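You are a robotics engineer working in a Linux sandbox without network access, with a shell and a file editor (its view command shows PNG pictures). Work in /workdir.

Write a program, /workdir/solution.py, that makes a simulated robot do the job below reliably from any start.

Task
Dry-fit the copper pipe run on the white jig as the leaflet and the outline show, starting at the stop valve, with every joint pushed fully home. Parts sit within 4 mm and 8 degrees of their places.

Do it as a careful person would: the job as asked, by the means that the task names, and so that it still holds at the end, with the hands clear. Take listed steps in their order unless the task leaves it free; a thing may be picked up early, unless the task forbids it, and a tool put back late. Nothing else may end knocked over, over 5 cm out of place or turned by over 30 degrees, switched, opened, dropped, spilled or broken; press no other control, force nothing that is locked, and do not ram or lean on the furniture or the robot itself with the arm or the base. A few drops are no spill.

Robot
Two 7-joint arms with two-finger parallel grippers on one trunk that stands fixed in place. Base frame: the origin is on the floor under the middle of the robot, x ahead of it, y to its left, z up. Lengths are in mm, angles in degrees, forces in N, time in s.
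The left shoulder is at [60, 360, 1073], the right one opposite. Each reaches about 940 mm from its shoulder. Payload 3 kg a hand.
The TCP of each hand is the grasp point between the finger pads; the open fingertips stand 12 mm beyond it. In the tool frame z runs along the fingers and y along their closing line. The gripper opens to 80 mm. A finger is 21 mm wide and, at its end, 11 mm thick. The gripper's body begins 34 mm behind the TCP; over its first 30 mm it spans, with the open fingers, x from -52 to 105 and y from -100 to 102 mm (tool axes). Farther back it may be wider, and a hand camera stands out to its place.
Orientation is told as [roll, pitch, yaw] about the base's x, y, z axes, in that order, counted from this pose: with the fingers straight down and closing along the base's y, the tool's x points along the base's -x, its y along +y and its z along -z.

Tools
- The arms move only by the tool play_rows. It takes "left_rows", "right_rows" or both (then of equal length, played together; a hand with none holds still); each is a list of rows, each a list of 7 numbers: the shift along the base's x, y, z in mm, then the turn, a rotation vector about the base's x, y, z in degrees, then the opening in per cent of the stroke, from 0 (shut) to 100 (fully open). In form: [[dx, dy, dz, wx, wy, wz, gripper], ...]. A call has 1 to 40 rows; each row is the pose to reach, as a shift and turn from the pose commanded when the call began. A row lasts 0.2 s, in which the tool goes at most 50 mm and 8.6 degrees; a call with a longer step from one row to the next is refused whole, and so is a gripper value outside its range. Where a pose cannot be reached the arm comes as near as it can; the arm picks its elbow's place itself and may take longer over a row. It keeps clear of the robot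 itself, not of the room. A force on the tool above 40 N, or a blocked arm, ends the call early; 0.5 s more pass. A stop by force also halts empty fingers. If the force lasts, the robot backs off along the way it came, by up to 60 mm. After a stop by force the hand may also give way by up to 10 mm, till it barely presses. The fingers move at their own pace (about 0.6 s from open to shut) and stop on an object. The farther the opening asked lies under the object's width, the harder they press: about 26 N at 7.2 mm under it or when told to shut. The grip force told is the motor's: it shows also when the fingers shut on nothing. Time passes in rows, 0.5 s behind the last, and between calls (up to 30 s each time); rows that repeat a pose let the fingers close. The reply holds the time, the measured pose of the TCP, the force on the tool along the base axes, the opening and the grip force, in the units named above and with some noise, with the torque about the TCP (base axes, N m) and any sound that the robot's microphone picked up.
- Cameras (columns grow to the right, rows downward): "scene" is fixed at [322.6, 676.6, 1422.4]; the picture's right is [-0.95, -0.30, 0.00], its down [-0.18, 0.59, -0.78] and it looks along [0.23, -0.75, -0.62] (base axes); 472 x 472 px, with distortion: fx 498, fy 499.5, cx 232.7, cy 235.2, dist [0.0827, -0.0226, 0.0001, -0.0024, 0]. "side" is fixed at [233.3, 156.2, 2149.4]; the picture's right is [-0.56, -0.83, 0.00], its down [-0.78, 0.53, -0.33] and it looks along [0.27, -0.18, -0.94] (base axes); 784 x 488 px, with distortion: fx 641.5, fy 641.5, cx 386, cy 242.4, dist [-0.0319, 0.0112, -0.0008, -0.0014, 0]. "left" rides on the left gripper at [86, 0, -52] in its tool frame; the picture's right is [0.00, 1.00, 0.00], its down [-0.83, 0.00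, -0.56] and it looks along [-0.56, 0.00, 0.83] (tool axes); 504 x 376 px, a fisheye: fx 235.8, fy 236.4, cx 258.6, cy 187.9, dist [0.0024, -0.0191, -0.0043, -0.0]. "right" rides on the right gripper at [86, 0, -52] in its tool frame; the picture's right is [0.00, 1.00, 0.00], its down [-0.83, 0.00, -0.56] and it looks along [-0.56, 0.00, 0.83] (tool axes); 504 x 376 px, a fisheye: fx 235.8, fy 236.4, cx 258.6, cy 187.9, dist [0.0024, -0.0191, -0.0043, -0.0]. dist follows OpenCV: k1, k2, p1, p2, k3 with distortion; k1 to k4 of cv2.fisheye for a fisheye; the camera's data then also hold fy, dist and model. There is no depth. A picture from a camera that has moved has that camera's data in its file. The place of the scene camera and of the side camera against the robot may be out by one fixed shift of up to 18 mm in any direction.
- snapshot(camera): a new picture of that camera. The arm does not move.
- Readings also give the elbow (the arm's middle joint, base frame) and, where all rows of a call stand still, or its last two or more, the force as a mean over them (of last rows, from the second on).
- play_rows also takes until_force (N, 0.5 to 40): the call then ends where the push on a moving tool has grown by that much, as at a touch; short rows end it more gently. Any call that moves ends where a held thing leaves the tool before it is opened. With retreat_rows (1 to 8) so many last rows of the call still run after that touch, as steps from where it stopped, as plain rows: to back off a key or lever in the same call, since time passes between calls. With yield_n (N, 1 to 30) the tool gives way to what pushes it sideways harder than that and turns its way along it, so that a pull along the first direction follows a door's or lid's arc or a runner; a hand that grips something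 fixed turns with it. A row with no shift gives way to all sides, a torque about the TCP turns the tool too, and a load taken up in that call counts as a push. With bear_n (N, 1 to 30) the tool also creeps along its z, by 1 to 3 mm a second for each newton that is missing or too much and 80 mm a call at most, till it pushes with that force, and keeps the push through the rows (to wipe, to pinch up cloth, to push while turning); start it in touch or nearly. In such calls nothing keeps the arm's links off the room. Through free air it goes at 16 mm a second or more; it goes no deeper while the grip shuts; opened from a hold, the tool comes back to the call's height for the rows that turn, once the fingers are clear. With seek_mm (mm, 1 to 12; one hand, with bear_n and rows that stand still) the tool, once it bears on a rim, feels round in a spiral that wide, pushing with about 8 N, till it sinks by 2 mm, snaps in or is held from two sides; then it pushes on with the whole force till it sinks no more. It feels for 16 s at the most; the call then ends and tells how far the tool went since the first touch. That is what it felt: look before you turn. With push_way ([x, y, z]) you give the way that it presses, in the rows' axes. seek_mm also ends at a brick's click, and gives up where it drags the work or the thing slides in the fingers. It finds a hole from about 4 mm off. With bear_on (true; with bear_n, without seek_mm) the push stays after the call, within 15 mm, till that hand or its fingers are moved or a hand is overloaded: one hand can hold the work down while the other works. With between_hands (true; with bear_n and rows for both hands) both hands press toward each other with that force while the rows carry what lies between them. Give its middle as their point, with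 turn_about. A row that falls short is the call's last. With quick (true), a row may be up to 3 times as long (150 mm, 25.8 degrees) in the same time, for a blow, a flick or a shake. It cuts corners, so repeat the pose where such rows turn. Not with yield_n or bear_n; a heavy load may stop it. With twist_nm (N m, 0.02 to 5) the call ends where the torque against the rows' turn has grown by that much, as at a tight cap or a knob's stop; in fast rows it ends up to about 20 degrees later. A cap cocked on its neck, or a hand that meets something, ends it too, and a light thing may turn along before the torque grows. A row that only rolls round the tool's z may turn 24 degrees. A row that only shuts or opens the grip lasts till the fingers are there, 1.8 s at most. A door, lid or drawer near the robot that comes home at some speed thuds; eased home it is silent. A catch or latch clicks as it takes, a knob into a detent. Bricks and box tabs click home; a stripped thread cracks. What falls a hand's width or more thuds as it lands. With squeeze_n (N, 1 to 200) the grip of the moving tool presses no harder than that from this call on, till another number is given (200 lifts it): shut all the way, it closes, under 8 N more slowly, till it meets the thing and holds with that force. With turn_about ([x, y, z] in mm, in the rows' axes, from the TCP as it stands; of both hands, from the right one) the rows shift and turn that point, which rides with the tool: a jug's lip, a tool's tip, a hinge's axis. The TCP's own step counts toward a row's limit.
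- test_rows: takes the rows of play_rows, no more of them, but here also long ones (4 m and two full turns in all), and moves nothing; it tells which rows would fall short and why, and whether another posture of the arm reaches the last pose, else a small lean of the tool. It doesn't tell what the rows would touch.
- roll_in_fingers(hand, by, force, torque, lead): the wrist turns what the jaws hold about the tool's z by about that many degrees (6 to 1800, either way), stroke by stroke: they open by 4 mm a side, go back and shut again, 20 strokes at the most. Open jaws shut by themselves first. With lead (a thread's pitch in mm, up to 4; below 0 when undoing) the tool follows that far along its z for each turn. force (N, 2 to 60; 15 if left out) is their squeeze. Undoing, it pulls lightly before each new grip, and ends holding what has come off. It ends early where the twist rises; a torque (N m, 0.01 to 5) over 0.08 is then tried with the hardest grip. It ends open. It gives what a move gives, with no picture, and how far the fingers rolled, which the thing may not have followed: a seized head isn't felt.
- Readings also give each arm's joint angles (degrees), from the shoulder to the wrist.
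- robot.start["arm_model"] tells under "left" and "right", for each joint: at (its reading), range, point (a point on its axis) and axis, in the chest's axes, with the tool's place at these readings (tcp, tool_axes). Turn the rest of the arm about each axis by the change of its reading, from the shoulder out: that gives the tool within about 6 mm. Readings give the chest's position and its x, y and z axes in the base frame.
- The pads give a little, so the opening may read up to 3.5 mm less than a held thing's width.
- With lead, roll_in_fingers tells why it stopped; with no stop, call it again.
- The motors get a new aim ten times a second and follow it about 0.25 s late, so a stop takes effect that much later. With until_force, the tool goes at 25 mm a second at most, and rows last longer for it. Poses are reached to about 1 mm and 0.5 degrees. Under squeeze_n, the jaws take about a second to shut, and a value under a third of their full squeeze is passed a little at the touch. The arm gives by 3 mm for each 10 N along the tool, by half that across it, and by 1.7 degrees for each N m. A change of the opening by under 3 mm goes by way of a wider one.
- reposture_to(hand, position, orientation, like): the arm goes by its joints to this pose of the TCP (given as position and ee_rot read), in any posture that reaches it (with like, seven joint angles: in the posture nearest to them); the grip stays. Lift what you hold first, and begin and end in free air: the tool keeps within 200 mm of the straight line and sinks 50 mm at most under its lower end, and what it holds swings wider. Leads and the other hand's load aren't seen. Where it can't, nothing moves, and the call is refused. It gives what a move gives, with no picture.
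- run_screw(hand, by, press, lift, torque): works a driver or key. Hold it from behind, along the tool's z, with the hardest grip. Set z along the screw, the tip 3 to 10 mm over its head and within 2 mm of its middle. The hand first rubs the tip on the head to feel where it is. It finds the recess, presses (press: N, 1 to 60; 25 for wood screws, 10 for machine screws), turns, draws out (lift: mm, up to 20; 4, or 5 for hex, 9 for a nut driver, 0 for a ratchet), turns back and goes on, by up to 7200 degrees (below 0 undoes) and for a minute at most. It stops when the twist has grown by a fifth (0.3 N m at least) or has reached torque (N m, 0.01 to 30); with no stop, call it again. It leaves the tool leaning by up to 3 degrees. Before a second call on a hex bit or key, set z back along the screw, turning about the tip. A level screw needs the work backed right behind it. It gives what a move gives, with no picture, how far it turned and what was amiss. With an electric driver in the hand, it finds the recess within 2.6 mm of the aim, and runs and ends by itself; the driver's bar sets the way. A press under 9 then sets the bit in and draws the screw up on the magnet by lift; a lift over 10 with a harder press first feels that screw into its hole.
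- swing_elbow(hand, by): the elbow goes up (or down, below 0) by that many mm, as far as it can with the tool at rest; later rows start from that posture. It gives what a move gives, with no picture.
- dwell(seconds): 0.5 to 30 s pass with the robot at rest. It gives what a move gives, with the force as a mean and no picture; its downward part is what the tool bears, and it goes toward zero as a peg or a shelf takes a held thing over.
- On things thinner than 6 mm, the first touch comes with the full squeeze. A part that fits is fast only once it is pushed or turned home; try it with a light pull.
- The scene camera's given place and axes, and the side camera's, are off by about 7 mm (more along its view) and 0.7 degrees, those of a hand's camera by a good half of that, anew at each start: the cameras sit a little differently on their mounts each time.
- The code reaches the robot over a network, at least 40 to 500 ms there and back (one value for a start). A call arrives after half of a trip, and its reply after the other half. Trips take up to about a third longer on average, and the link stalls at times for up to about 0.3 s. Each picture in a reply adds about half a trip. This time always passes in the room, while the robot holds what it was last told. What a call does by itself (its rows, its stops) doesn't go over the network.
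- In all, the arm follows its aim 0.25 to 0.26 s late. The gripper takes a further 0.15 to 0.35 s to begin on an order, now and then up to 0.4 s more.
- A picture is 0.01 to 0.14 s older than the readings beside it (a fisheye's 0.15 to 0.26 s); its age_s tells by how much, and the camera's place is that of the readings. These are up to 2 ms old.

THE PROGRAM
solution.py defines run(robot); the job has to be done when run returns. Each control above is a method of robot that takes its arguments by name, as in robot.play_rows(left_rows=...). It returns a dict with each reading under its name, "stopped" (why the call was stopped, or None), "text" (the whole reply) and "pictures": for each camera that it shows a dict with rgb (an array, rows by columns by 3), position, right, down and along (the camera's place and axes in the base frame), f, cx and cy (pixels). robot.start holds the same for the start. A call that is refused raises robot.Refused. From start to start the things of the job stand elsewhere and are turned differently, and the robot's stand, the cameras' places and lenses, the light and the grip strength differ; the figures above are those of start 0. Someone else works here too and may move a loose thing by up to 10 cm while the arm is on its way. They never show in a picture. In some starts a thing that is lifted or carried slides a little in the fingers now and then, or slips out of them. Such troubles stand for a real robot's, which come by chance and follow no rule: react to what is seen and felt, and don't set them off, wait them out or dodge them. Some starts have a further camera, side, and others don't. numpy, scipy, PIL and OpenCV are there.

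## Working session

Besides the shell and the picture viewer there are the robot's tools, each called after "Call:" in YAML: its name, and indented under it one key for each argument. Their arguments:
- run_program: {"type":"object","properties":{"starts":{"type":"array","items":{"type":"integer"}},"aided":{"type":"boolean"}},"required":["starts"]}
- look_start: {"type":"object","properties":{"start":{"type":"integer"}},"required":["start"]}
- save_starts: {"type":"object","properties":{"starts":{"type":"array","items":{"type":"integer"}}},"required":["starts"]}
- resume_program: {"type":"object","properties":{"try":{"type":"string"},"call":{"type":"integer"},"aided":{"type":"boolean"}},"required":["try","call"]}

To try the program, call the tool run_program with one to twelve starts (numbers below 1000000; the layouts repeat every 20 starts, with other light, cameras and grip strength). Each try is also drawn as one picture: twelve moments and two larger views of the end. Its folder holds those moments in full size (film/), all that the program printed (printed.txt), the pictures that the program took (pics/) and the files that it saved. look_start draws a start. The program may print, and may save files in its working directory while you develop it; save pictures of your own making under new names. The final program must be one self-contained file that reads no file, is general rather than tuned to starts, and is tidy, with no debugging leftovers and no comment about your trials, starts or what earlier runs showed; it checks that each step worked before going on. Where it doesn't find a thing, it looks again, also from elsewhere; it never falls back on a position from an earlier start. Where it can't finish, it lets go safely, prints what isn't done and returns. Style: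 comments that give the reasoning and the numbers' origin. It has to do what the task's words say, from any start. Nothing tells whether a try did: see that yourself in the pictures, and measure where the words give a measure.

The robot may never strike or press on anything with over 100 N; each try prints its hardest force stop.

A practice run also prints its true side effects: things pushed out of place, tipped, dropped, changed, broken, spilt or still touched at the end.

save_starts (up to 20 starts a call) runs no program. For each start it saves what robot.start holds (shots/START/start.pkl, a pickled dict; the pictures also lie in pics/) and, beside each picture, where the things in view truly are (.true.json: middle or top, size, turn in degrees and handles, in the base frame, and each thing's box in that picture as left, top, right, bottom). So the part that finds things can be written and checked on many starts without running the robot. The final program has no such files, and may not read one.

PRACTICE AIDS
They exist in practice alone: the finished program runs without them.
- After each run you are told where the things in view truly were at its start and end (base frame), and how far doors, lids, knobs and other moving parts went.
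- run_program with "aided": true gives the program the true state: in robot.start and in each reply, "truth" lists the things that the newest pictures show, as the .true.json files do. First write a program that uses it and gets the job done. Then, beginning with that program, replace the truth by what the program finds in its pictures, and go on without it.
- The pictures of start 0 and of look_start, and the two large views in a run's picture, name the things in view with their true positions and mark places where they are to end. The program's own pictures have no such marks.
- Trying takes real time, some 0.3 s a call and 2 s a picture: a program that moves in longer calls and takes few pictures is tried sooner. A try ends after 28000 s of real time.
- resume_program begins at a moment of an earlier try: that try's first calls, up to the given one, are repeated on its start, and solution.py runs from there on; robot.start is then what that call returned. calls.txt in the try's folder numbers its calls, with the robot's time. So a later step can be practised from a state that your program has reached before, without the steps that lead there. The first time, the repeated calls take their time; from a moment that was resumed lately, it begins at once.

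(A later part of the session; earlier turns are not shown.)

```bash
cd /workdir; cat src/c_see.py src/d_jig.py
```

```text
# ------------------------------------------------------------------ pictures

class View:
    """One picture with its camera. mount corrects the place that the camera reports."""

    def __init__(self, data, mount=np.eye(4), white=(1, 1, 1), hand=()):
        u, _, vt = np.linalg.svd(np.array([data["right"], data["down"], data["along"]]).T)
        self.reported = pose(data["position"])
        self.reported[:3, :3] = u @ vt
        self.place = self.reported @ mount
        self.data, self.hand = data, list(hand)
        self.rgb = (data["rgb"] / np.asarray(white)).astype(np.float32)
        self.maps = {}

    def project(self, points, place=None):
        q = carry(inv(self.place if place is None else place), points)
        x, y, z = q[..., 0], q[..., 1], q[..., 2]
        k = self.data["dist"]
        if self.data["model"] == "fisheye":
            r = np.hypot(x, y) + 1e-9
            t = np.arctan2(r, z)
            s = t * np.polyval([*k[::-1], 1], np.minimum(t * t, 1.7)) / r
            x, y = x * s, y * s
        else:
            a, b = x / np.maximum(z, 1), y / np.maximum(z, 1)
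            r2 = np.minimum(a * a + b * b, 1)
            s = np.polyval([k[4], k[1], k[0], 1], r2)
            x = a * s + 2 * k[2] * a * b + k[3] * (r2 + 2 * a * a)
            y = b * s + 2 * k[3] * a * b + k[2] * (r2 + 2 * b * b)
        return np.stack([self.data["f"] * x + self.data["cx"],
                         self.data["fy"] * y + self.data["cy"]], -1)

    def within(self, uv, margin=5):
        """Which pixels lie in the picture, and in the 245 px circle of a fisheye."""
        rows, cols = self.rgb.shape[:2]
        ok = ((uv > margin) & (uv < (cols - margin, rows - margin))).all(-1)
        if self.data["model"] == "fisheye":
            ok &= norm(uv - (self.data["cx"], self.data["cy"]), axis=-1) < 245 - margin
        return ok

    def plan(self, image, frame, half, step=1, hidden=()):
        """The image laid on the xy plane of frame (x down the rows), and what of it is seen."""
        x, y = (np.arange(-h, h + 1, step) for h in np.broadcast_to(half, 2))
        grid = carry(frame, np.stack(np.meshgrid(x, y, 0, indexing="ij"), -1)[:, :, 0])
        uv = self.project(grid).astype(np.float32)
        free = self.within(np.moveaxis(np.indices(self.rgb.shape[:2])[::-1], 0, -1)).astype(np.uint8)
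        for piece in [*self.hand, *hidden]:
            # a fisheye bends straight edges, so the piece is drawn through points along them
            local = carry(inv(self.place), piece)
            if local[:, 2].max() > 20:
                rim = piece[cv2.convexHull(np.float32(local[:, :2] / np.maximum(local[:, 2:], 1)),
                                           returnPoints=False)[:, 0]]
                rim = np.linspace(rim, np.roll(rim, -1, 0), 9, axis=1).reshape(-1, 3)
                cv2.fillPoly(free, [np.int32(self.project(rim))], 0)
        free = cv2.erode(free, np.ones((5, 5)))
        return (cv2.remap(image, uv, None, cv2.INTER_LINEAR),
                cv2.remap(free, uv, None, cv2.INTER_NEAREST) > 0)

    def share(self, colour):
        """Per pixel, from 0 to 1, how much it looks like that material.

        Log colour ratios don't change with shade. With the jig as white, the hue below is
        about 0.35 on copper, 0.08 on the wood and 0 on the jig; brass is yellower than wood.
        """
        if colour not in self.maps:
            r, g, b = np.log(cv2.GaussianBlur(self.rgb, (0, 0), .6) + 6).transpose(2, 0, 1)
            red, yellow = r - g, g - b
            hue = red - .45 * yellow

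            def ramp(value, none, full):
                return np.clip((value - none) / (full - none), 0, 1)

            self.maps[colour] = {
                "copper": lambda: ramp(hue, .12, .24) * ramp(hue, 1.1, .8),
                "red": lambda: ramp(hue, .5, .9),
                "brass": lambda: ramp(yellow - 1.15 * red, .08, .22) * ramp(red, -.08, 0),
                "wood": lambda: ramp(red, .1, .2) * ramp(yellow, .2, .35),
                "felt": lambda: ramp(red, -.08, -.2),
                "paper": lambda: ramp(np.hypot(red, yellow), .22, .12) * ramp(g, 4.1, 4.4),
            }[colour]()
        return self.maps[colour]


def sample(image, uv):
    return cv2.remap(image, uv.astype(np.float32), None, cv2.INTER_CUBIC,
                     borderMode=cv2.BORDER_REPLICATE)


def peak(curves, index):
    """Fractional position of the top of each row near index, by a parabola."""
    index = np.clip(index, 1, curves.shape[1] - 2)
    a, b, c = (curves[np.arange(len(index)), index + k] for k in (-1, 0, 1))
    return index + np.clip(.5 * (c - a) / np.maximum(2 * b - a - c, 1e-6), -1, 1)


def outline(view, pieces, others):
    """Points on the visible silhouette of convex pieces, with their normals in the picture.

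    Hulls are taken in a pinhole view aimed at the pieces. Stretches that overlap one of
    the others are left out: they are hidden, or stand against a misleading ground.
    """
    eye = view.place[:3, 3]
    ahead = np.vstack(pieces).mean(0) - eye
    distance, ahead = norm(ahead), unit(ahead)
    across = unit(np.cross(view.place[:3, 1], ahead))
    axes = np.array([across, np.cross(ahead, across), ahead]).T

    def flatten(points):    # in mm at the distance of the pieces
        q = (points - eye) @ axes
        return q[:, :2] / np.maximum(q[:, 2:], 5) * distance

    def hull(piece):
        flat = flatten(piece)
        order = cv2.convexHull(flat.astype(np.float32), returnPoints=False)[:, 0]
        edges = np.roll(flat[order], -1, 0) - flat[order]
        return piece[order], flat[order], unit(edges[:, ::-1] * (1, -1)), norm(edges, axis=1)

    def outside(flat, corners, normals):
        return (flat @ normals.T - (corners * normals).sum(1)).max(1)

    hulls = [hull(p) for p in pieces]
    points, outward = [], []
    for corners, _, normals, lengths in hulls:
        ends = np.cumsum(lengths)
        at = np.arange(.5, ends[-1], 1.3)
        edge = np.searchsorted(ends, at)
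        back = ((ends[edge] - at) / lengths[edge])[:, None]
        points.append(corners[edge] * back + np.roll(corners, -1, 0)[edge] * (1 - back))
        outward.append(normals[edge] @ axes[:, :2].T)
    points, outward = np.vstack(points), np.vstack(outward)
    keep = np.ones(len(points), bool)
    beside = flatten(points + .7 * outward)
    for _, corners, normals, _ in hulls:
        keep &= outside(beside, corners, normals) > .3
    depth = (points - eye) @ ahead
    for piece, is_hand in [(p, False) for p in others] + [(p, True) for p in view.hand]:
        along = (piece - eye) @ ahead
        if along.max() > 10:
            apart = outside(beside, *hull(piece)[1:3])
            keep &= (apart > .5) | (depth < along.min()) if is_hand else apart > 1.5
    points, outward = points[keep], outward[keep]
    uv = view.project(points)
    along = unit(view.project(points + .2 * np.cross(outward, unit(points - eye))) - uv)
    normals = along[:, ::-1] * (1, -1)
    normals *= np.sign(((view.project(points + .2 * outward) - uv) * normals).sum(1))[:, None]
    seen = view.within(uv)
    return points[seen], uv[seen], normals[seen]


def find_edges(view, colour, uv, normals, reach):
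    """Along each normal, within reach px: where the material ends, and how clearly.

    The colour says which edge is the part's, the brightness step says just where it is.
    """
    s = np.arange(-reach - 3, reach + 3.1, .5)
    line = uv[:, None] + normals[:, None] * s[:, None]
    side = normals[:, None, ::-1] * (.8, -.8)
    share, rgb = (sum(sample(image, line + k * side) for k in (-1, 0, 1)) / 3
                  for image in (view.share(colour), np.sqrt(view.rgb)))
    count = len(s) - 12
    drop = sum(share[:, 6 - k:][:, :count] - share[:, 6 + k:][:, :count] for k in range(2, 7)) / 5
    slope = norm(rgb[:, 7:-5] - rgb[:, 5:-7], axis=2)
    merit = np.maximum(drop, 0) * (slope + 1)
    best = merit.argmax(1)
    return s[6] + .5 * peak(merit, best), np.clip(drop[np.arange(len(uv)), best], 0, 1)


def fit(kind, start, views, others, pivot, spread, reach=6):
    """Fit a part's silhouette to the views. Returns its pose and a quality from 0 to 1.

    The part may move from start about the frame pivot, by about spread (3 shifts, 3 turns).
    A seventh unknown widens the silhouette, because blur shifts every edge the same way.
    reach is how far, in mm, the first search for edges goes.
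    """
    spread = np.r_[spread, .3] + 1e-4
    x = np.zeros(7)

    def placed(x):
        return pivot @ pose(x[:3], x[3:6]) @ inv(pivot) @ start

    for mm in (reach, reach * .7, reach * .4, 1.5, 1, 1):
        T, found = placed(x), []
        for view in views:
            points, uv, normals = outline(view, [carry(T, p) for p in kind.pieces], others)
            if len(points):
                px = np.ceil(max(2, mm * view.data["f"] / norm(T[:3, 3] - view.place[:3, 3])))
                offset, clear = find_edges(view, kind.colour, uv, normals, px)
                found.append((view, carry(inv(T), points), uv + normals * offset[:, None],
                              normals, clear, np.full(len(uv), px)))
        if sum(len(f[1]) for f in found) < 15:
            return start, 0
        clear, px = (np.concatenate([f[k] for f in found]) for k in (4, 5))

        def misfit(x):
            return x[6] + np.concatenate([((view.project(carry(placed(x), points)) - edge) * n).sum(1)
                                          for view, points, edge, n, *_ in found])

        r = misfit(x)
        J = np.array([(misfit(x + d) - r) / .01 for d in .01 * np.eye(7)]).T
        step = np.zeros(7)
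        for _ in range(5):
            # Cauchy weights; an edge point counts as good to 1 px, since neighbours err alike
            w = clear / (1 + ((r + J @ step) / (px * .3)) ** 2) / (px / 2)
            step = -np.linalg.solve(J.T @ (J * w[:, None]) + np.diag(spread ** -2),
                                    J.T @ (w * r) + x / spread ** 2)
        x += step
    return placed(x), np.mean(np.minimum(clear / .35, 1) * (abs(r + J @ step) < 1.2))


def candidates(view, kind, frame, half, hidden, count):
    """The best places (x, y, yaw in frame) for a part lying level, by its shape from above."""
    step = 1.5
    share, seen = view.plan(view.share(kind.colour), frame, half, step, hidden)
    share = cv2.morphologyEx(share * seen, cv2.MORPH_CLOSE, np.ones((7, 7)))    # over highlights
    size = int((norm(kind.cloud, axis=1).max() + 10) / step)
    yaws = range(0, 180 if kind.is_round else 360, 6 if kind.is_pipe else 15)
    scores = []
    for yaw in yaws:
        shape = np.zeros((2 * size + 1,) * 2, np.float32)
        for piece in turned(kind.pieces, yaw):
            cv2.fillConvexPoly(shape, cv2.convexHull(np.int32(piece[:, 1::-1] / step + size + .5)), 1)
        ring = cv2.dilate(shape, np.ones((11, 11))) - cv2.dilate(shape, np.ones((5, 5)))
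        scores.append(cv2.filter2D(share, -1, shape / shape.sum() - ring / ring.sum(),
                                   borderType=cv2.BORDER_CONSTANT))
    best, which, found = np.max(scores, 0), np.argmax(scores, 0), []
    while len(found) < count and best.max() > .45:
        row, col = np.unravel_index(best.argmax(), best.shape)
        found.append((*(np.array([row, col]) * step - half), yaws[which[row, col]]))
        cv2.circle(best, (int(col), int(row)), int(max(25, kind.nose * .7) / step), 0, -1)
    return found


def filling(view, kind, T):
    """The share of the part's picture that has its colour; highlights count half."""
    uv = view.project(carry(T, kind.cloud))
    uv = uv[view.within(uv)]
    return sample(view.share(kind.colour), uv[None]).mean() if len(uv) else 0


def mouth_darkness(views, kind, T):
    """How much darker the +x end of a round part looks than its -x end: a mouth is a hole."""
    shade = []
    for sign in (1, -1):
        view = max(views, key=lambda v: sign * unit(v.place[:3, 3] - T[:3, 3]) @ T[:3, 0])
        disc = carry(T, lathe([(sign * kind.nose, r) for r in (2, 5, 8)], 12))
        body = carry(T, kind.cloud)
        end, whole = (np.median(sample(view.rgb[..., 0], view.project(p)[None])) for p in (disc, body))
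        shade.append(np.log((end + 5) / (whole + 5)))
    return shade[1] - shade[0]


# ------------------------------------------------------------------ the jig and the cameras

# Corners of the printed outline, in the jig frame.
OUTLINE = np.array([
    (12, 85), (12, 34), (16, 34), (16, -34), (12, -34), (12, -89), (16, -89), (16, -107),
    (34, -107), (34, -111), (69, -111), (69, -107), (87, -107), (87, -89), (91, -89), (91, -14),
    (87, -14), (87, 13), (119, 13), (119, -14), (115, -14), (115, -89), (119, -89), (119, -139),
    (69, -139), (69, -135), (34, -135), (34, -139), (16, -139), (16, -157), (12, -157),
    (12, -192), (16, -192), (16, -242), (-34, -242), (-34, -238), (-69, -238), (-69, -242),
    (-117, -242), (-117, -210), (-69, -210), (-69, -214), (-34, -214), (-34, -210), (-16, -210),
    (-16, -192), (-12, -192), (-12, -157), (-16, -157), (-16, -89), (-12, -89), (-12, -34),
    (-16, -34), (-16, -16), (-34, -16), (-34, -12), (-109, -12), (-109, -16), (-136, -16),
    (-136, 16), (-109, 16), (-109, 12), (-34, 12), (-34, 16), (-16, 16), (-16, 34), (-12, 34),
    (-12, 85)], float)


def outline_marks():
    """Points on the outline's straight stretches, clear of the saddles, and its direction there."""
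    marks = [(*(a + unit(b - a) * s), 0, *unit(b - a), 0) for a, b in zip(OUTLINE, OUTLINE[1:])
             for s in np.arange(3, norm(b - a) - 2.9, 2.5)]
    marks = np.array([m for m in marks if min(np.hypot(m[0] - x, m[1] - y) for x, y, _ in SADDLES) > 22])
    return marks[:, :3], marks[:, 3:]


def find_jig(view, height):
    """The jig's rough pose from the pattern of its seven black saddles, and the match's score."""
    step, half, middle = 2, 520, (620, 0, height + 4)   # all of the table that the arms reach
    grey, seen = view.plan(view.rgb.min(2), pose(middle), half, step)
    closed = cv2.morphologyEx(grey, cv2.MORPH_CLOSE, np.ones((13, 13)))
    dark = (closed - grey) / (closed + 20) * (seen & (closed > .6 * np.percentile(closed[seen], 90)))
    best, size = (0, None), 130
    for yaw in range(-20, 21, 2):
        pattern = np.zeros((2 * size + 1,) * 2, np.float32)
        for x, y, along in SADDLES:
            corners = carry(level(0, 0, 0, yaw) @ level(x, y, 0, along), box((-3, -15, 0), (3, 15, 0)))
            cv2.fillConvexPoly(pattern, cv2.convexHull(np.int32(corners[:, 1::-1] / step + size + .5)), 1)
        match = cv2.matchTemplate(np.float32(dark), cv2.GaussianBlur(pattern, (0, 0), 1),
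                                  cv2.TM_CCOEFF_NORMED)
        _, score, _, (col, row) = cv2.minMaxLoc(match)
        if score > best[0]:
            x, y = (np.array([row, col]) + size) * step - half + middle[:2]
            best = score, level(x, y, height, yaw)
    return best


def find_lines(view, place, marks, ways, reach):
    """Where a thin dark line on white crosses the normal at each mark, within reach px."""
    uv = view.project(marks, place)
    along = unit(view.project(marks + .5 * ways, place) - uv)
    normals = along[:, ::-1] * (1, -1)
    s = np.arange(-reach - 3, reach + 3.1, .25)
    line = uv[:, None] + normals[:, None] * s[:, None]
    grey = sum(sample(view.rgb.mean(2), line + k * along[:, None]) for k in (-1, 0, 1)) / 3
    left, middle, right = grey[:, :-24], grey[:, 12:-12], grey[:, 24:]
    low, high = np.minimum(left, right), np.maximum(left, right) + 1
    depth = (low - middle) / high
    best, rows = depth.argmax(1), np.arange(len(uv))
    ok = view.within(uv, 8) & ((depth > .08) & (low > .8 * high) & (low > 60))[rows, best]
    # the dip against the mean of both sides isn't pulled by a slope in the light
    dip = ((grey[:, 4:-20] + grey[:, 20:-4]) / 2 - middle) / high
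    best = np.where(abs(np.arange(dip.shape[1]) - best[:, None]) <= 3, dip, -1).argmax(1)
    found = uv + normals * (s[12] + .25 * peak(dip, best))[:, None]
    return ok, found[ok], normals[ok]


def locate(view, jig):
    """The camera's pose in the jig frame, from the outline alone; None if that isn't seen well."""
    marks, ways = outline_marks()
    guess, x = inv(jig) @ view.place, np.zeros(6)
    spread = np.array([6, 6, 6, 1, 1, 1])
    for reach in (14, 10, 6, 4, 2, 1.5):
        ok, uv, normals = find_lines(view, guess @ pose(x[:3], x[3:]), marks, ways, reach)

        def misfit(x):
            return ((view.project(marks[ok], guess @ pose(x[:3], x[3:])) - uv) * normals).sum(1)

        x = least_squares(lambda x: np.r_[misfit(x), .3 * x / spread], x, loss="cauchy",
                          f_scale=max(.3, reach / 5), max_nfev=10).x
    # lines of both directions must agree, or the fit has only slid along one of them
    agreeing = abs(ways[ok][abs(misfit(x)) < .6]).sum(0)
    return guess @ pose(x[:3], x[3:]) if min(agreeing[:2]) > 50 else None


def calibrate(jig, shots):
    """The jig's pose and both cameras' mounts that best explain all the shots.

    A shot is the camera's number, its reported pose and its pose in the jig frame. Reported
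    poses scatter by about 0.15 mm and 0.06 degrees, mounts by 4 mm and 0.5 degrees.
    """
    spread = np.r_[30, 30, 30, 5, np.tile([4, 4, 4, .5, .5, .5], 2)]

    def unpack(x):
        return jig @ level(*x[:4]), [pose(m[:3], m[3:]) for m in x[4:].reshape(2, 6)]

    def misfit(x):
        frame, mounts = unpack(x)
        pairs = [(reported @ mounts[k], frame @ seen) for k, reported, seen in shots]
        return np.concatenate([np.r_[(A - B)[:3, 3] / .15, turn_between(B, A) / .06] for A, B in pairs]
                              + [x / spread])

    x = least_squares(misfit, np.zeros(16)).x
    return unpack(least_squares(misfit, x, loss="soft_l1", f_scale=2).x)


def straight_edge(where, position):
    """Offset and slope of the line through most of the points (where, position)."""
    slopes = np.arange(-.15, .151, .005)
    rest = position - slopes[:, None] * where
    middles = np.median(rest, 1)
    best = np.minimum(abs(rest - middles[:, None]), 6).sum(1).argmin()
    return middles[best], slopes[best]
```

```bash
cd /workdir; cat src/e_arm.py src/f_site.py src/g_plan.py
```

```text
# ------------------------------------------------------------------ the arms

def hand_boxes(gap):
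    """The hand as boxes (low corner, high corner) in the tool frame, fingers gap apart.

    The sizes are the data sheet's, split up by the hand's shape: the body is only 62 mm
    thick, the camera stands out on a stalk, and a finger thickens toward its root.
    """
    g = gap / 2
    finger = [((-10.5, g, -6), (10.5, g + 12, 12)), ((-10.5, g, -18), (10.5, g + 20, -6)),
              ((-11, g, -34), (11, g + 27, -18))]
    other = [((a[0], -b[1], a[2]), (b[0], -a[1], b[2])) for a, b in finger]
    return np.array(finger + other + [((-31, -102, -110), (31, 102, -34)),
                                      ((-55, -45, -200), (55, 45, -48)),
                                      ((30, -25, -100), (106, 25, -45))], float)


CAMERA = pose((86, 0, -52))     # a hand camera's place in the tool frame
LOOKS_ALONG = np.array([-.56, 0, .83])


class Arm:
    """One arm with its gripper and camera."""

    def __init__(self, robot, side):
        self.robot, self.side = robot, side
        chest = pose(robot.start["chest position"])
        chest[:3, :3] = np.transpose(robot.start["chest axes"])
        self.shoulder = carry(chest, robot.start["arm_model"][side]["point"][0])
        self.outward = np.sign(self.shoulder[1])
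        self.mount, self.white = np.eye(4), np.ones(3)
        self.read(robot.start)
        self.aim, self.opening = self.tool, min(self.width, 80)

    def read(self, reply):
        roll, pitch, yaw = reply[self.side + "_ee_rot"]
        self.tool = tool_pose(reply[self.side + "_position"], yaw, pitch, roll)
        self.width = reply[self.side + "_width"]
        self.elbow = np.array(reply[self.side + "_elbow"])
        self.stopped = reply["stopped"]

    def wrist(self, T):
        """The wrist's centre and the hand's turn against the arm, with the elbow on top.

        By the arm model the centre lies 207 mm behind the TCP and 88 mm toward the forearm,
        and the last joint has the middle of its range at 45 degrees of turn inward.
        """
        back = T[:3, 3] - 207 * T[:3, 2]
        out = back - self.shoulder - 200 * UP
        out = unit(out - T[:3, 2] * (out @ T[:3, 2]))
        turn = np.degrees(np.arctan2(-out @ T[:3, 1], -out @ T[:3, 0]))
        return back - 88 * out, wrap(turn + 45 * self.outward)

    def strain(self, T):
        """0 for an easy pose, growing toward the limits, None beyond them.

        The stretched arm is 719 mm from shoulder to wrist; the last joint turns 164 degrees.
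        """
        centre, turn = self.wrist(T)
        stretch = norm(centre - self.shoulder)
        if not 230 < stretch < 706 or abs(turn) > 148:
            return None
        return max(0, stretch - 670) / 20 + max(0, abs(turn) - 100) / 60

    def play(self, path, still=2, **options):
        """Run through the poses of path, one a row. Returns whether a touch ended it."""
        rows = [[*(T[:3, 3] - self.aim[:3, 3]), *turn_between(self.aim, T), self.opening / .8]
                for T in [*path] + [path[-1]] * still]
        try:
            self.read(self.robot.play_rows(**{self.side + "_rows": np.array(rows).tolist()}, **options))
        except self.robot.Refused as refusal:
            raise Trouble(f"a move was refused: {refusal}")
        if self.stopped and "until_force" in options and "on the tool changed" in self.stopped:
            # the robot's own aim now lies on the rows' line, as far along as the tool got
            way = unit(path[-1][:3, 3] - self.aim[:3, 3])
            self.aim = shifted(self.aim, way * ((self.tool - self.aim)[:3, 3] @ way))
            return True
        self.aim = path[-1]
        if (self.stopped or norm((self.tool - self.aim)[:3, 3]) > 12
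                or norm(turn_between(self.tool, self.aim)) > 5):
            self.aim = self.tool
            raise Trouble(f"the {self.side} arm didn't get there: {self.stopped or 'out of reach'}")
        return False

    def move(self, T, pace=35, spin=0, **options):
        """Straight to T at pace mm a row; spin is a turn about z that the way must include."""
        start = self.aim
        shift = T[:3, 3] - start[:3, 3]
        rest = turn_between(start, level(0, 0, 0, -spin) @ T)
        count = int(max(norm(shift) / pace, (abs(spin) + norm(rest)) / 7)) + 1
        path = []
        for t in np.arange(1, count + 1) / count:
            path.append(level(0, 0, 0, spin * t) @ pose(turn=rest * t) @ start)
            path[-1][:3, 3] = start[:3, 3] + shift * t
        # A long turn swings the elbow out, toward the wall: it is raised again between calls.
        for part in np.array_split(path, max(count // 36, int(abs(spin) // 65)) + 1):
            if self.play(part, **options):
                return True
            if pace > 20:
                self.raise_elbow()
        return False

    def raise_elbow(self):
        sideways = unit(np.cross(UP, self.wrist(self.tool)[0] - self.shoulder))
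        if abs((self.elbow - self.shoulder) @ sideways) > 70:
            try:
                self.read(self.robot.swing_elbow(hand=self.side, by=150))
            except self.robot.Refused:
                pass    # it is as high as it gets

    def settle(self, T, point=(0, 0, 0), within=.35, tries=4):
        """Go to T and take out what the joints' friction leaves, as seen at point (tool frame)."""
        self.move(T, pace=20)
        for _ in range(tries):
            turn = turn_between(self.tool, T)
            if norm(carry(T, point) - carry(self.tool, point)) < within and norm(turn) < .5:
                break
            aim = pose(turn=.7 * turn) @ self.aim
            aim[:3, 3] = self.aim[:3, 3] + .7 * (T[:3, 3] - self.tool[:3, 3])
            self.play([aim])

    def feel(self, shift, force, pace=1):
        """Move by shift till the push grows by force. Returns whether it did.

        A stop takes 0.25 s, so at 1 mm a row the push passes the limit by about 4 N.
        """
        return self.move(shifted(self.aim, shift), pace, still=1, until_force=force)

    def open_to(self, gap):
        if abs(gap - self.opening) > .1:
            self.opening = gap
            self.play([self.aim], still=3)

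    def hand(self):
        """The fingers and the body as they stand, for leaving them out of a picture."""
        return [carry(self.tool, box(*b)) for b in hand_boxes(self.width)[:7]]

    def look(self):
        # a fisheye's picture is a quarter of a second old, so the arm must have come to rest
        self.read(self.robot.dwell(seconds=.5))
        data = self.robot.snapshot(camera=self.side)["pictures"][self.side]
        return View(data, self.mount, self.white, self.hand())


# ------------------------------------------------------------------ what is where

class Part:
    def __init__(self, kind, T):
        self.kind, self.T = kind, T
        self.sure = False       # whether it was seen from close by since it last moved

    def pieces(self):
        return [carry(self.T, p) for p in self.kind.pieces]

    def middle(self):
        return carry(self.T, self.kind.middle)


def grid(low, high, step=3):
    axes = [np.linspace(a, b, int((b - a) / step) + 2) for a, b in zip(low, high)]
    return np.stack(np.meshgrid(*axes), -1).reshape(-1, 3)


class Site:
    """The work place as last seen: jig, kit board, wall, leaflet and parts."""

    def __init__(self, jig):
        self.jig = jig
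        self.boards = [(jig, *PLATE)]   # frame on its top, low and high corner
        self.walls = []                 # a point and the normal toward the free side
        self.loose, self.placed = [], {}
        self.valve = [carry(jig, piece) for piece in VALVE]
        self.valve_socket = carry(jig @ level(0, 0, AXIS, 90), lathe([(88, AXIS), (120, AXIS)]))
        saddle = np.vstack([grid((-3, 12, 0), (3, 16, 15)), grid((-3, -16, 0), (3, -12, 15))])
        self.fixed = np.vstack([carry(jig @ level(x, y, 0, a), saddle) for x, y, a in SADDLES]
                               + [carry(jig, grid(p[0], p[-1], 7)) for p in VALVE])

    def add_rails(self, part):
        """A round part comes between two rails, 30 mm long and 6 mm high, which stay behind."""
        frame = level(*part.T[:2, 3], self.ground(part.T[:3, 3]), heading(part.T[:3, 0]))
        rails = [grid((-15, y, 6), (15, y + 5, 6)) for y in (12, -17)]
        self.fixed = np.vstack([self.fixed, carry(frame, np.vstack(rails))])

    def ground(self, points):
        height = np.full(np.shape(points)[:-1], self.jig[2, 3] - TABLE_TO_JIG)
        for frame, low, high in self.boards:
            xy = carry(inv(frame), points)[..., :2]
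            height[((xy > low) & (xy < high)).all(-1)] = frame[2, 3]
        return height

    def lay(self, kind, xy, yaw):
        """The pose of a part that lies level at xy."""
        return level(*xy, self.ground(np.r_[xy, 0]) + kind.rest, yaw)

    def others(self, part):
        """The pieces of all coloured things near the part."""
        near = [p for p in [*self.loose, *self.placed.values()]
                if p is not part and norm(p.middle() - part.middle()) < 190]
        return [piece for p in near for piece in p.pieces()] + [self.valve_socket]

    def obstacles(self, but=None):
        """Points on everything but one part, each with the room (4th column) to leave to it."""
        clouds = [(self.fixed, .8)] + [(carry(p.T, p.kind.cloud), room) for parts, room in
                                       ((self.placed.values(), 1), (self.loose, 2.5))
                                       for p in parts if p is not but]
        return np.vstack([np.c_[points, np.full(len(points), room)] for points, room in clouds])

    def clearance(self, T, gap, obstacles):
        """The least spare room round the hand at T; below 0 it would be too close."""
        boxes = hand_boxes(gap)
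        corners = carry(T, boxes[:, CORNERS, range(3)].reshape(-1, 3))
        room = [(corners[:, 2] - self.ground(corners)).min() - 1.2]
        room += [((corners - point) @ normal).min() - 7 for point, normal in self.walls]
        if min(room) >= 0:
            near = obstacles[(abs(obstacles[:, :2] - T[:2, 3]) < 130).all(1)]
            local = carry(inv(T), near[:, :3])[:, None]
            beyond = np.maximum(boxes[:, 0] - local, local - boxes[:, 1])
            room.append((norm(np.maximum(beyond, 0), axis=2).min(1) - near[:, 3]).min(initial=50))
        return min(room)

    def cost(self, arm, T, gap, obstacles):
        """How unwelcome it is for that arm to stand at T; None if it can't."""
        strain = arm.strain(T)
        # the wrist's housing and the forearm's end reach about 100 mm from the wrist's centre
        if strain is None or any((arm.wrist(T)[0] - p) @ n < 110 for p, n in self.walls):
            return None
        room = self.clearance(T, gap, obstacles)
        return None if room < 0 else strain + .5 / (1 + room)

    def inland(self, point):
        """The nearest place where a hand may turn freely, clear of wall, leaflet and valve."""
        point = np.array(point)
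        valve = carry(self.jig, (0, 125, 0)), -self.jig[:3, 1]
        for origin, normal in [valve, *self.walls]:
            away = unit(normal * (1, 1, 0))
            point += away * max(0, 135 - (point - origin) @ away)
        return point


CORNERS = np.array(list(itertools.product((0, 1), repeat=3)))


# ------------------------------------------------------------------ choosing a grasp

# tool is the tool's pose in the part's frame.
Grasp = namedtuple("Grasp", "tool width cost covers")
SPARE = 11      # the fingers open this much wider than the part to come and go
START_GAP = 2   # between the two ends, before a push


def grasps(kind):
    """Every grip of the part, from both sides, leaning in several ways.

    The pads are centred 3.4 mm beyond the TCP; shallower grips keep the tips off rails.
    """
    for grip in kind.grips:
        rolls = (0,) if kind.is_round else (0, 8, -8)
        for side, pitch, roll, rise in itertools.product((90, -90), (0, 10, -10, 20, -20, 28, -28),
                                                         rolls, (3.4, 5, 6.5, 8)):
            tool = tool_pose((grip.x, grip.y, 0), grip.across + side, pitch, roll) @ pose((0, 0, -rise))
            # the camera sees what lies on its side of the fingers far better
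            hidden = carry(inv(tool), kind.middle)[0] < -10
            yield Grasp(tool, grip.width, grip.cost + 1.5 * hidden + (rise - 3.4) / 3, grip.covers)


def likenesses(kind, T):
    """Poses that the part can't be told from T in: round ones may roll, pipes swap ends."""
    rolls = (0,) if not kind.is_round else (0, 8, -8) if kind is ADAPTOR else (0, 8, -8, 15, -15)
    return [T @ level(0, 0, 0, yaw) @ pose(turn=(roll, 0, 0))
            for yaw in ((0, 180) if kind.is_pipe else (0,)) for roll in rolls]


def lean(T):
    return np.degrees(np.arccos(min(1, -T[2, 2])))


def cheapest(options):
    """The option whose first item, its cost, is least; None if there is none."""
    return min((o for o in options if o[0] is not None), key=lambda o: o[0], default=None)


def plus(*costs):
    return None if None in costs else sum(costs)


def stance(site, arm, kind, T, grasp, obstacles):
    """Cost and tool pose for taking or leaving a part at T with that grasp, or None."""
    gap = min(grasp.width + SPARE, 80)
    tools = [S @ grasp.tool for S in likenesses(kind, T) if S[:3, 0] @ T[:3, 0] > 0]
    return cheapest((plus(site.cost(arm, tool, gap, obstacles), lean(tool) / 15), tool) for tool in tools)


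def approach(site, arm, kind, goal, way, held, width, obstacles):
    """Cost, tool pose at home and the mm left to go, for pushing a part home along way.

    held is the tool's pose in the part's frame. If the fingers would meet a saddle
    before the part is home, they let go early and a fingertip does the rest.
    """
    options = []
    for home in (S @ held for S in likenesses(kind, goal)):
        start = site.cost(arm, shifted(home, -way * (kind.depth + START_GAP + 1)), width, obstacles)
        for left in () if start is None else (0, 3, 6):
            costs = [site.cost(arm, shifted(home, -way * back), gap, obstacles)
                     for back, gap in ((left, width + 7), ((left + kind.depth) / 2, width))]
            if None not in costs:
                options.append((max(start, *costs) + lean(home) / 10 + left / 2, home, left))
                break
    return cheapest(options)
```

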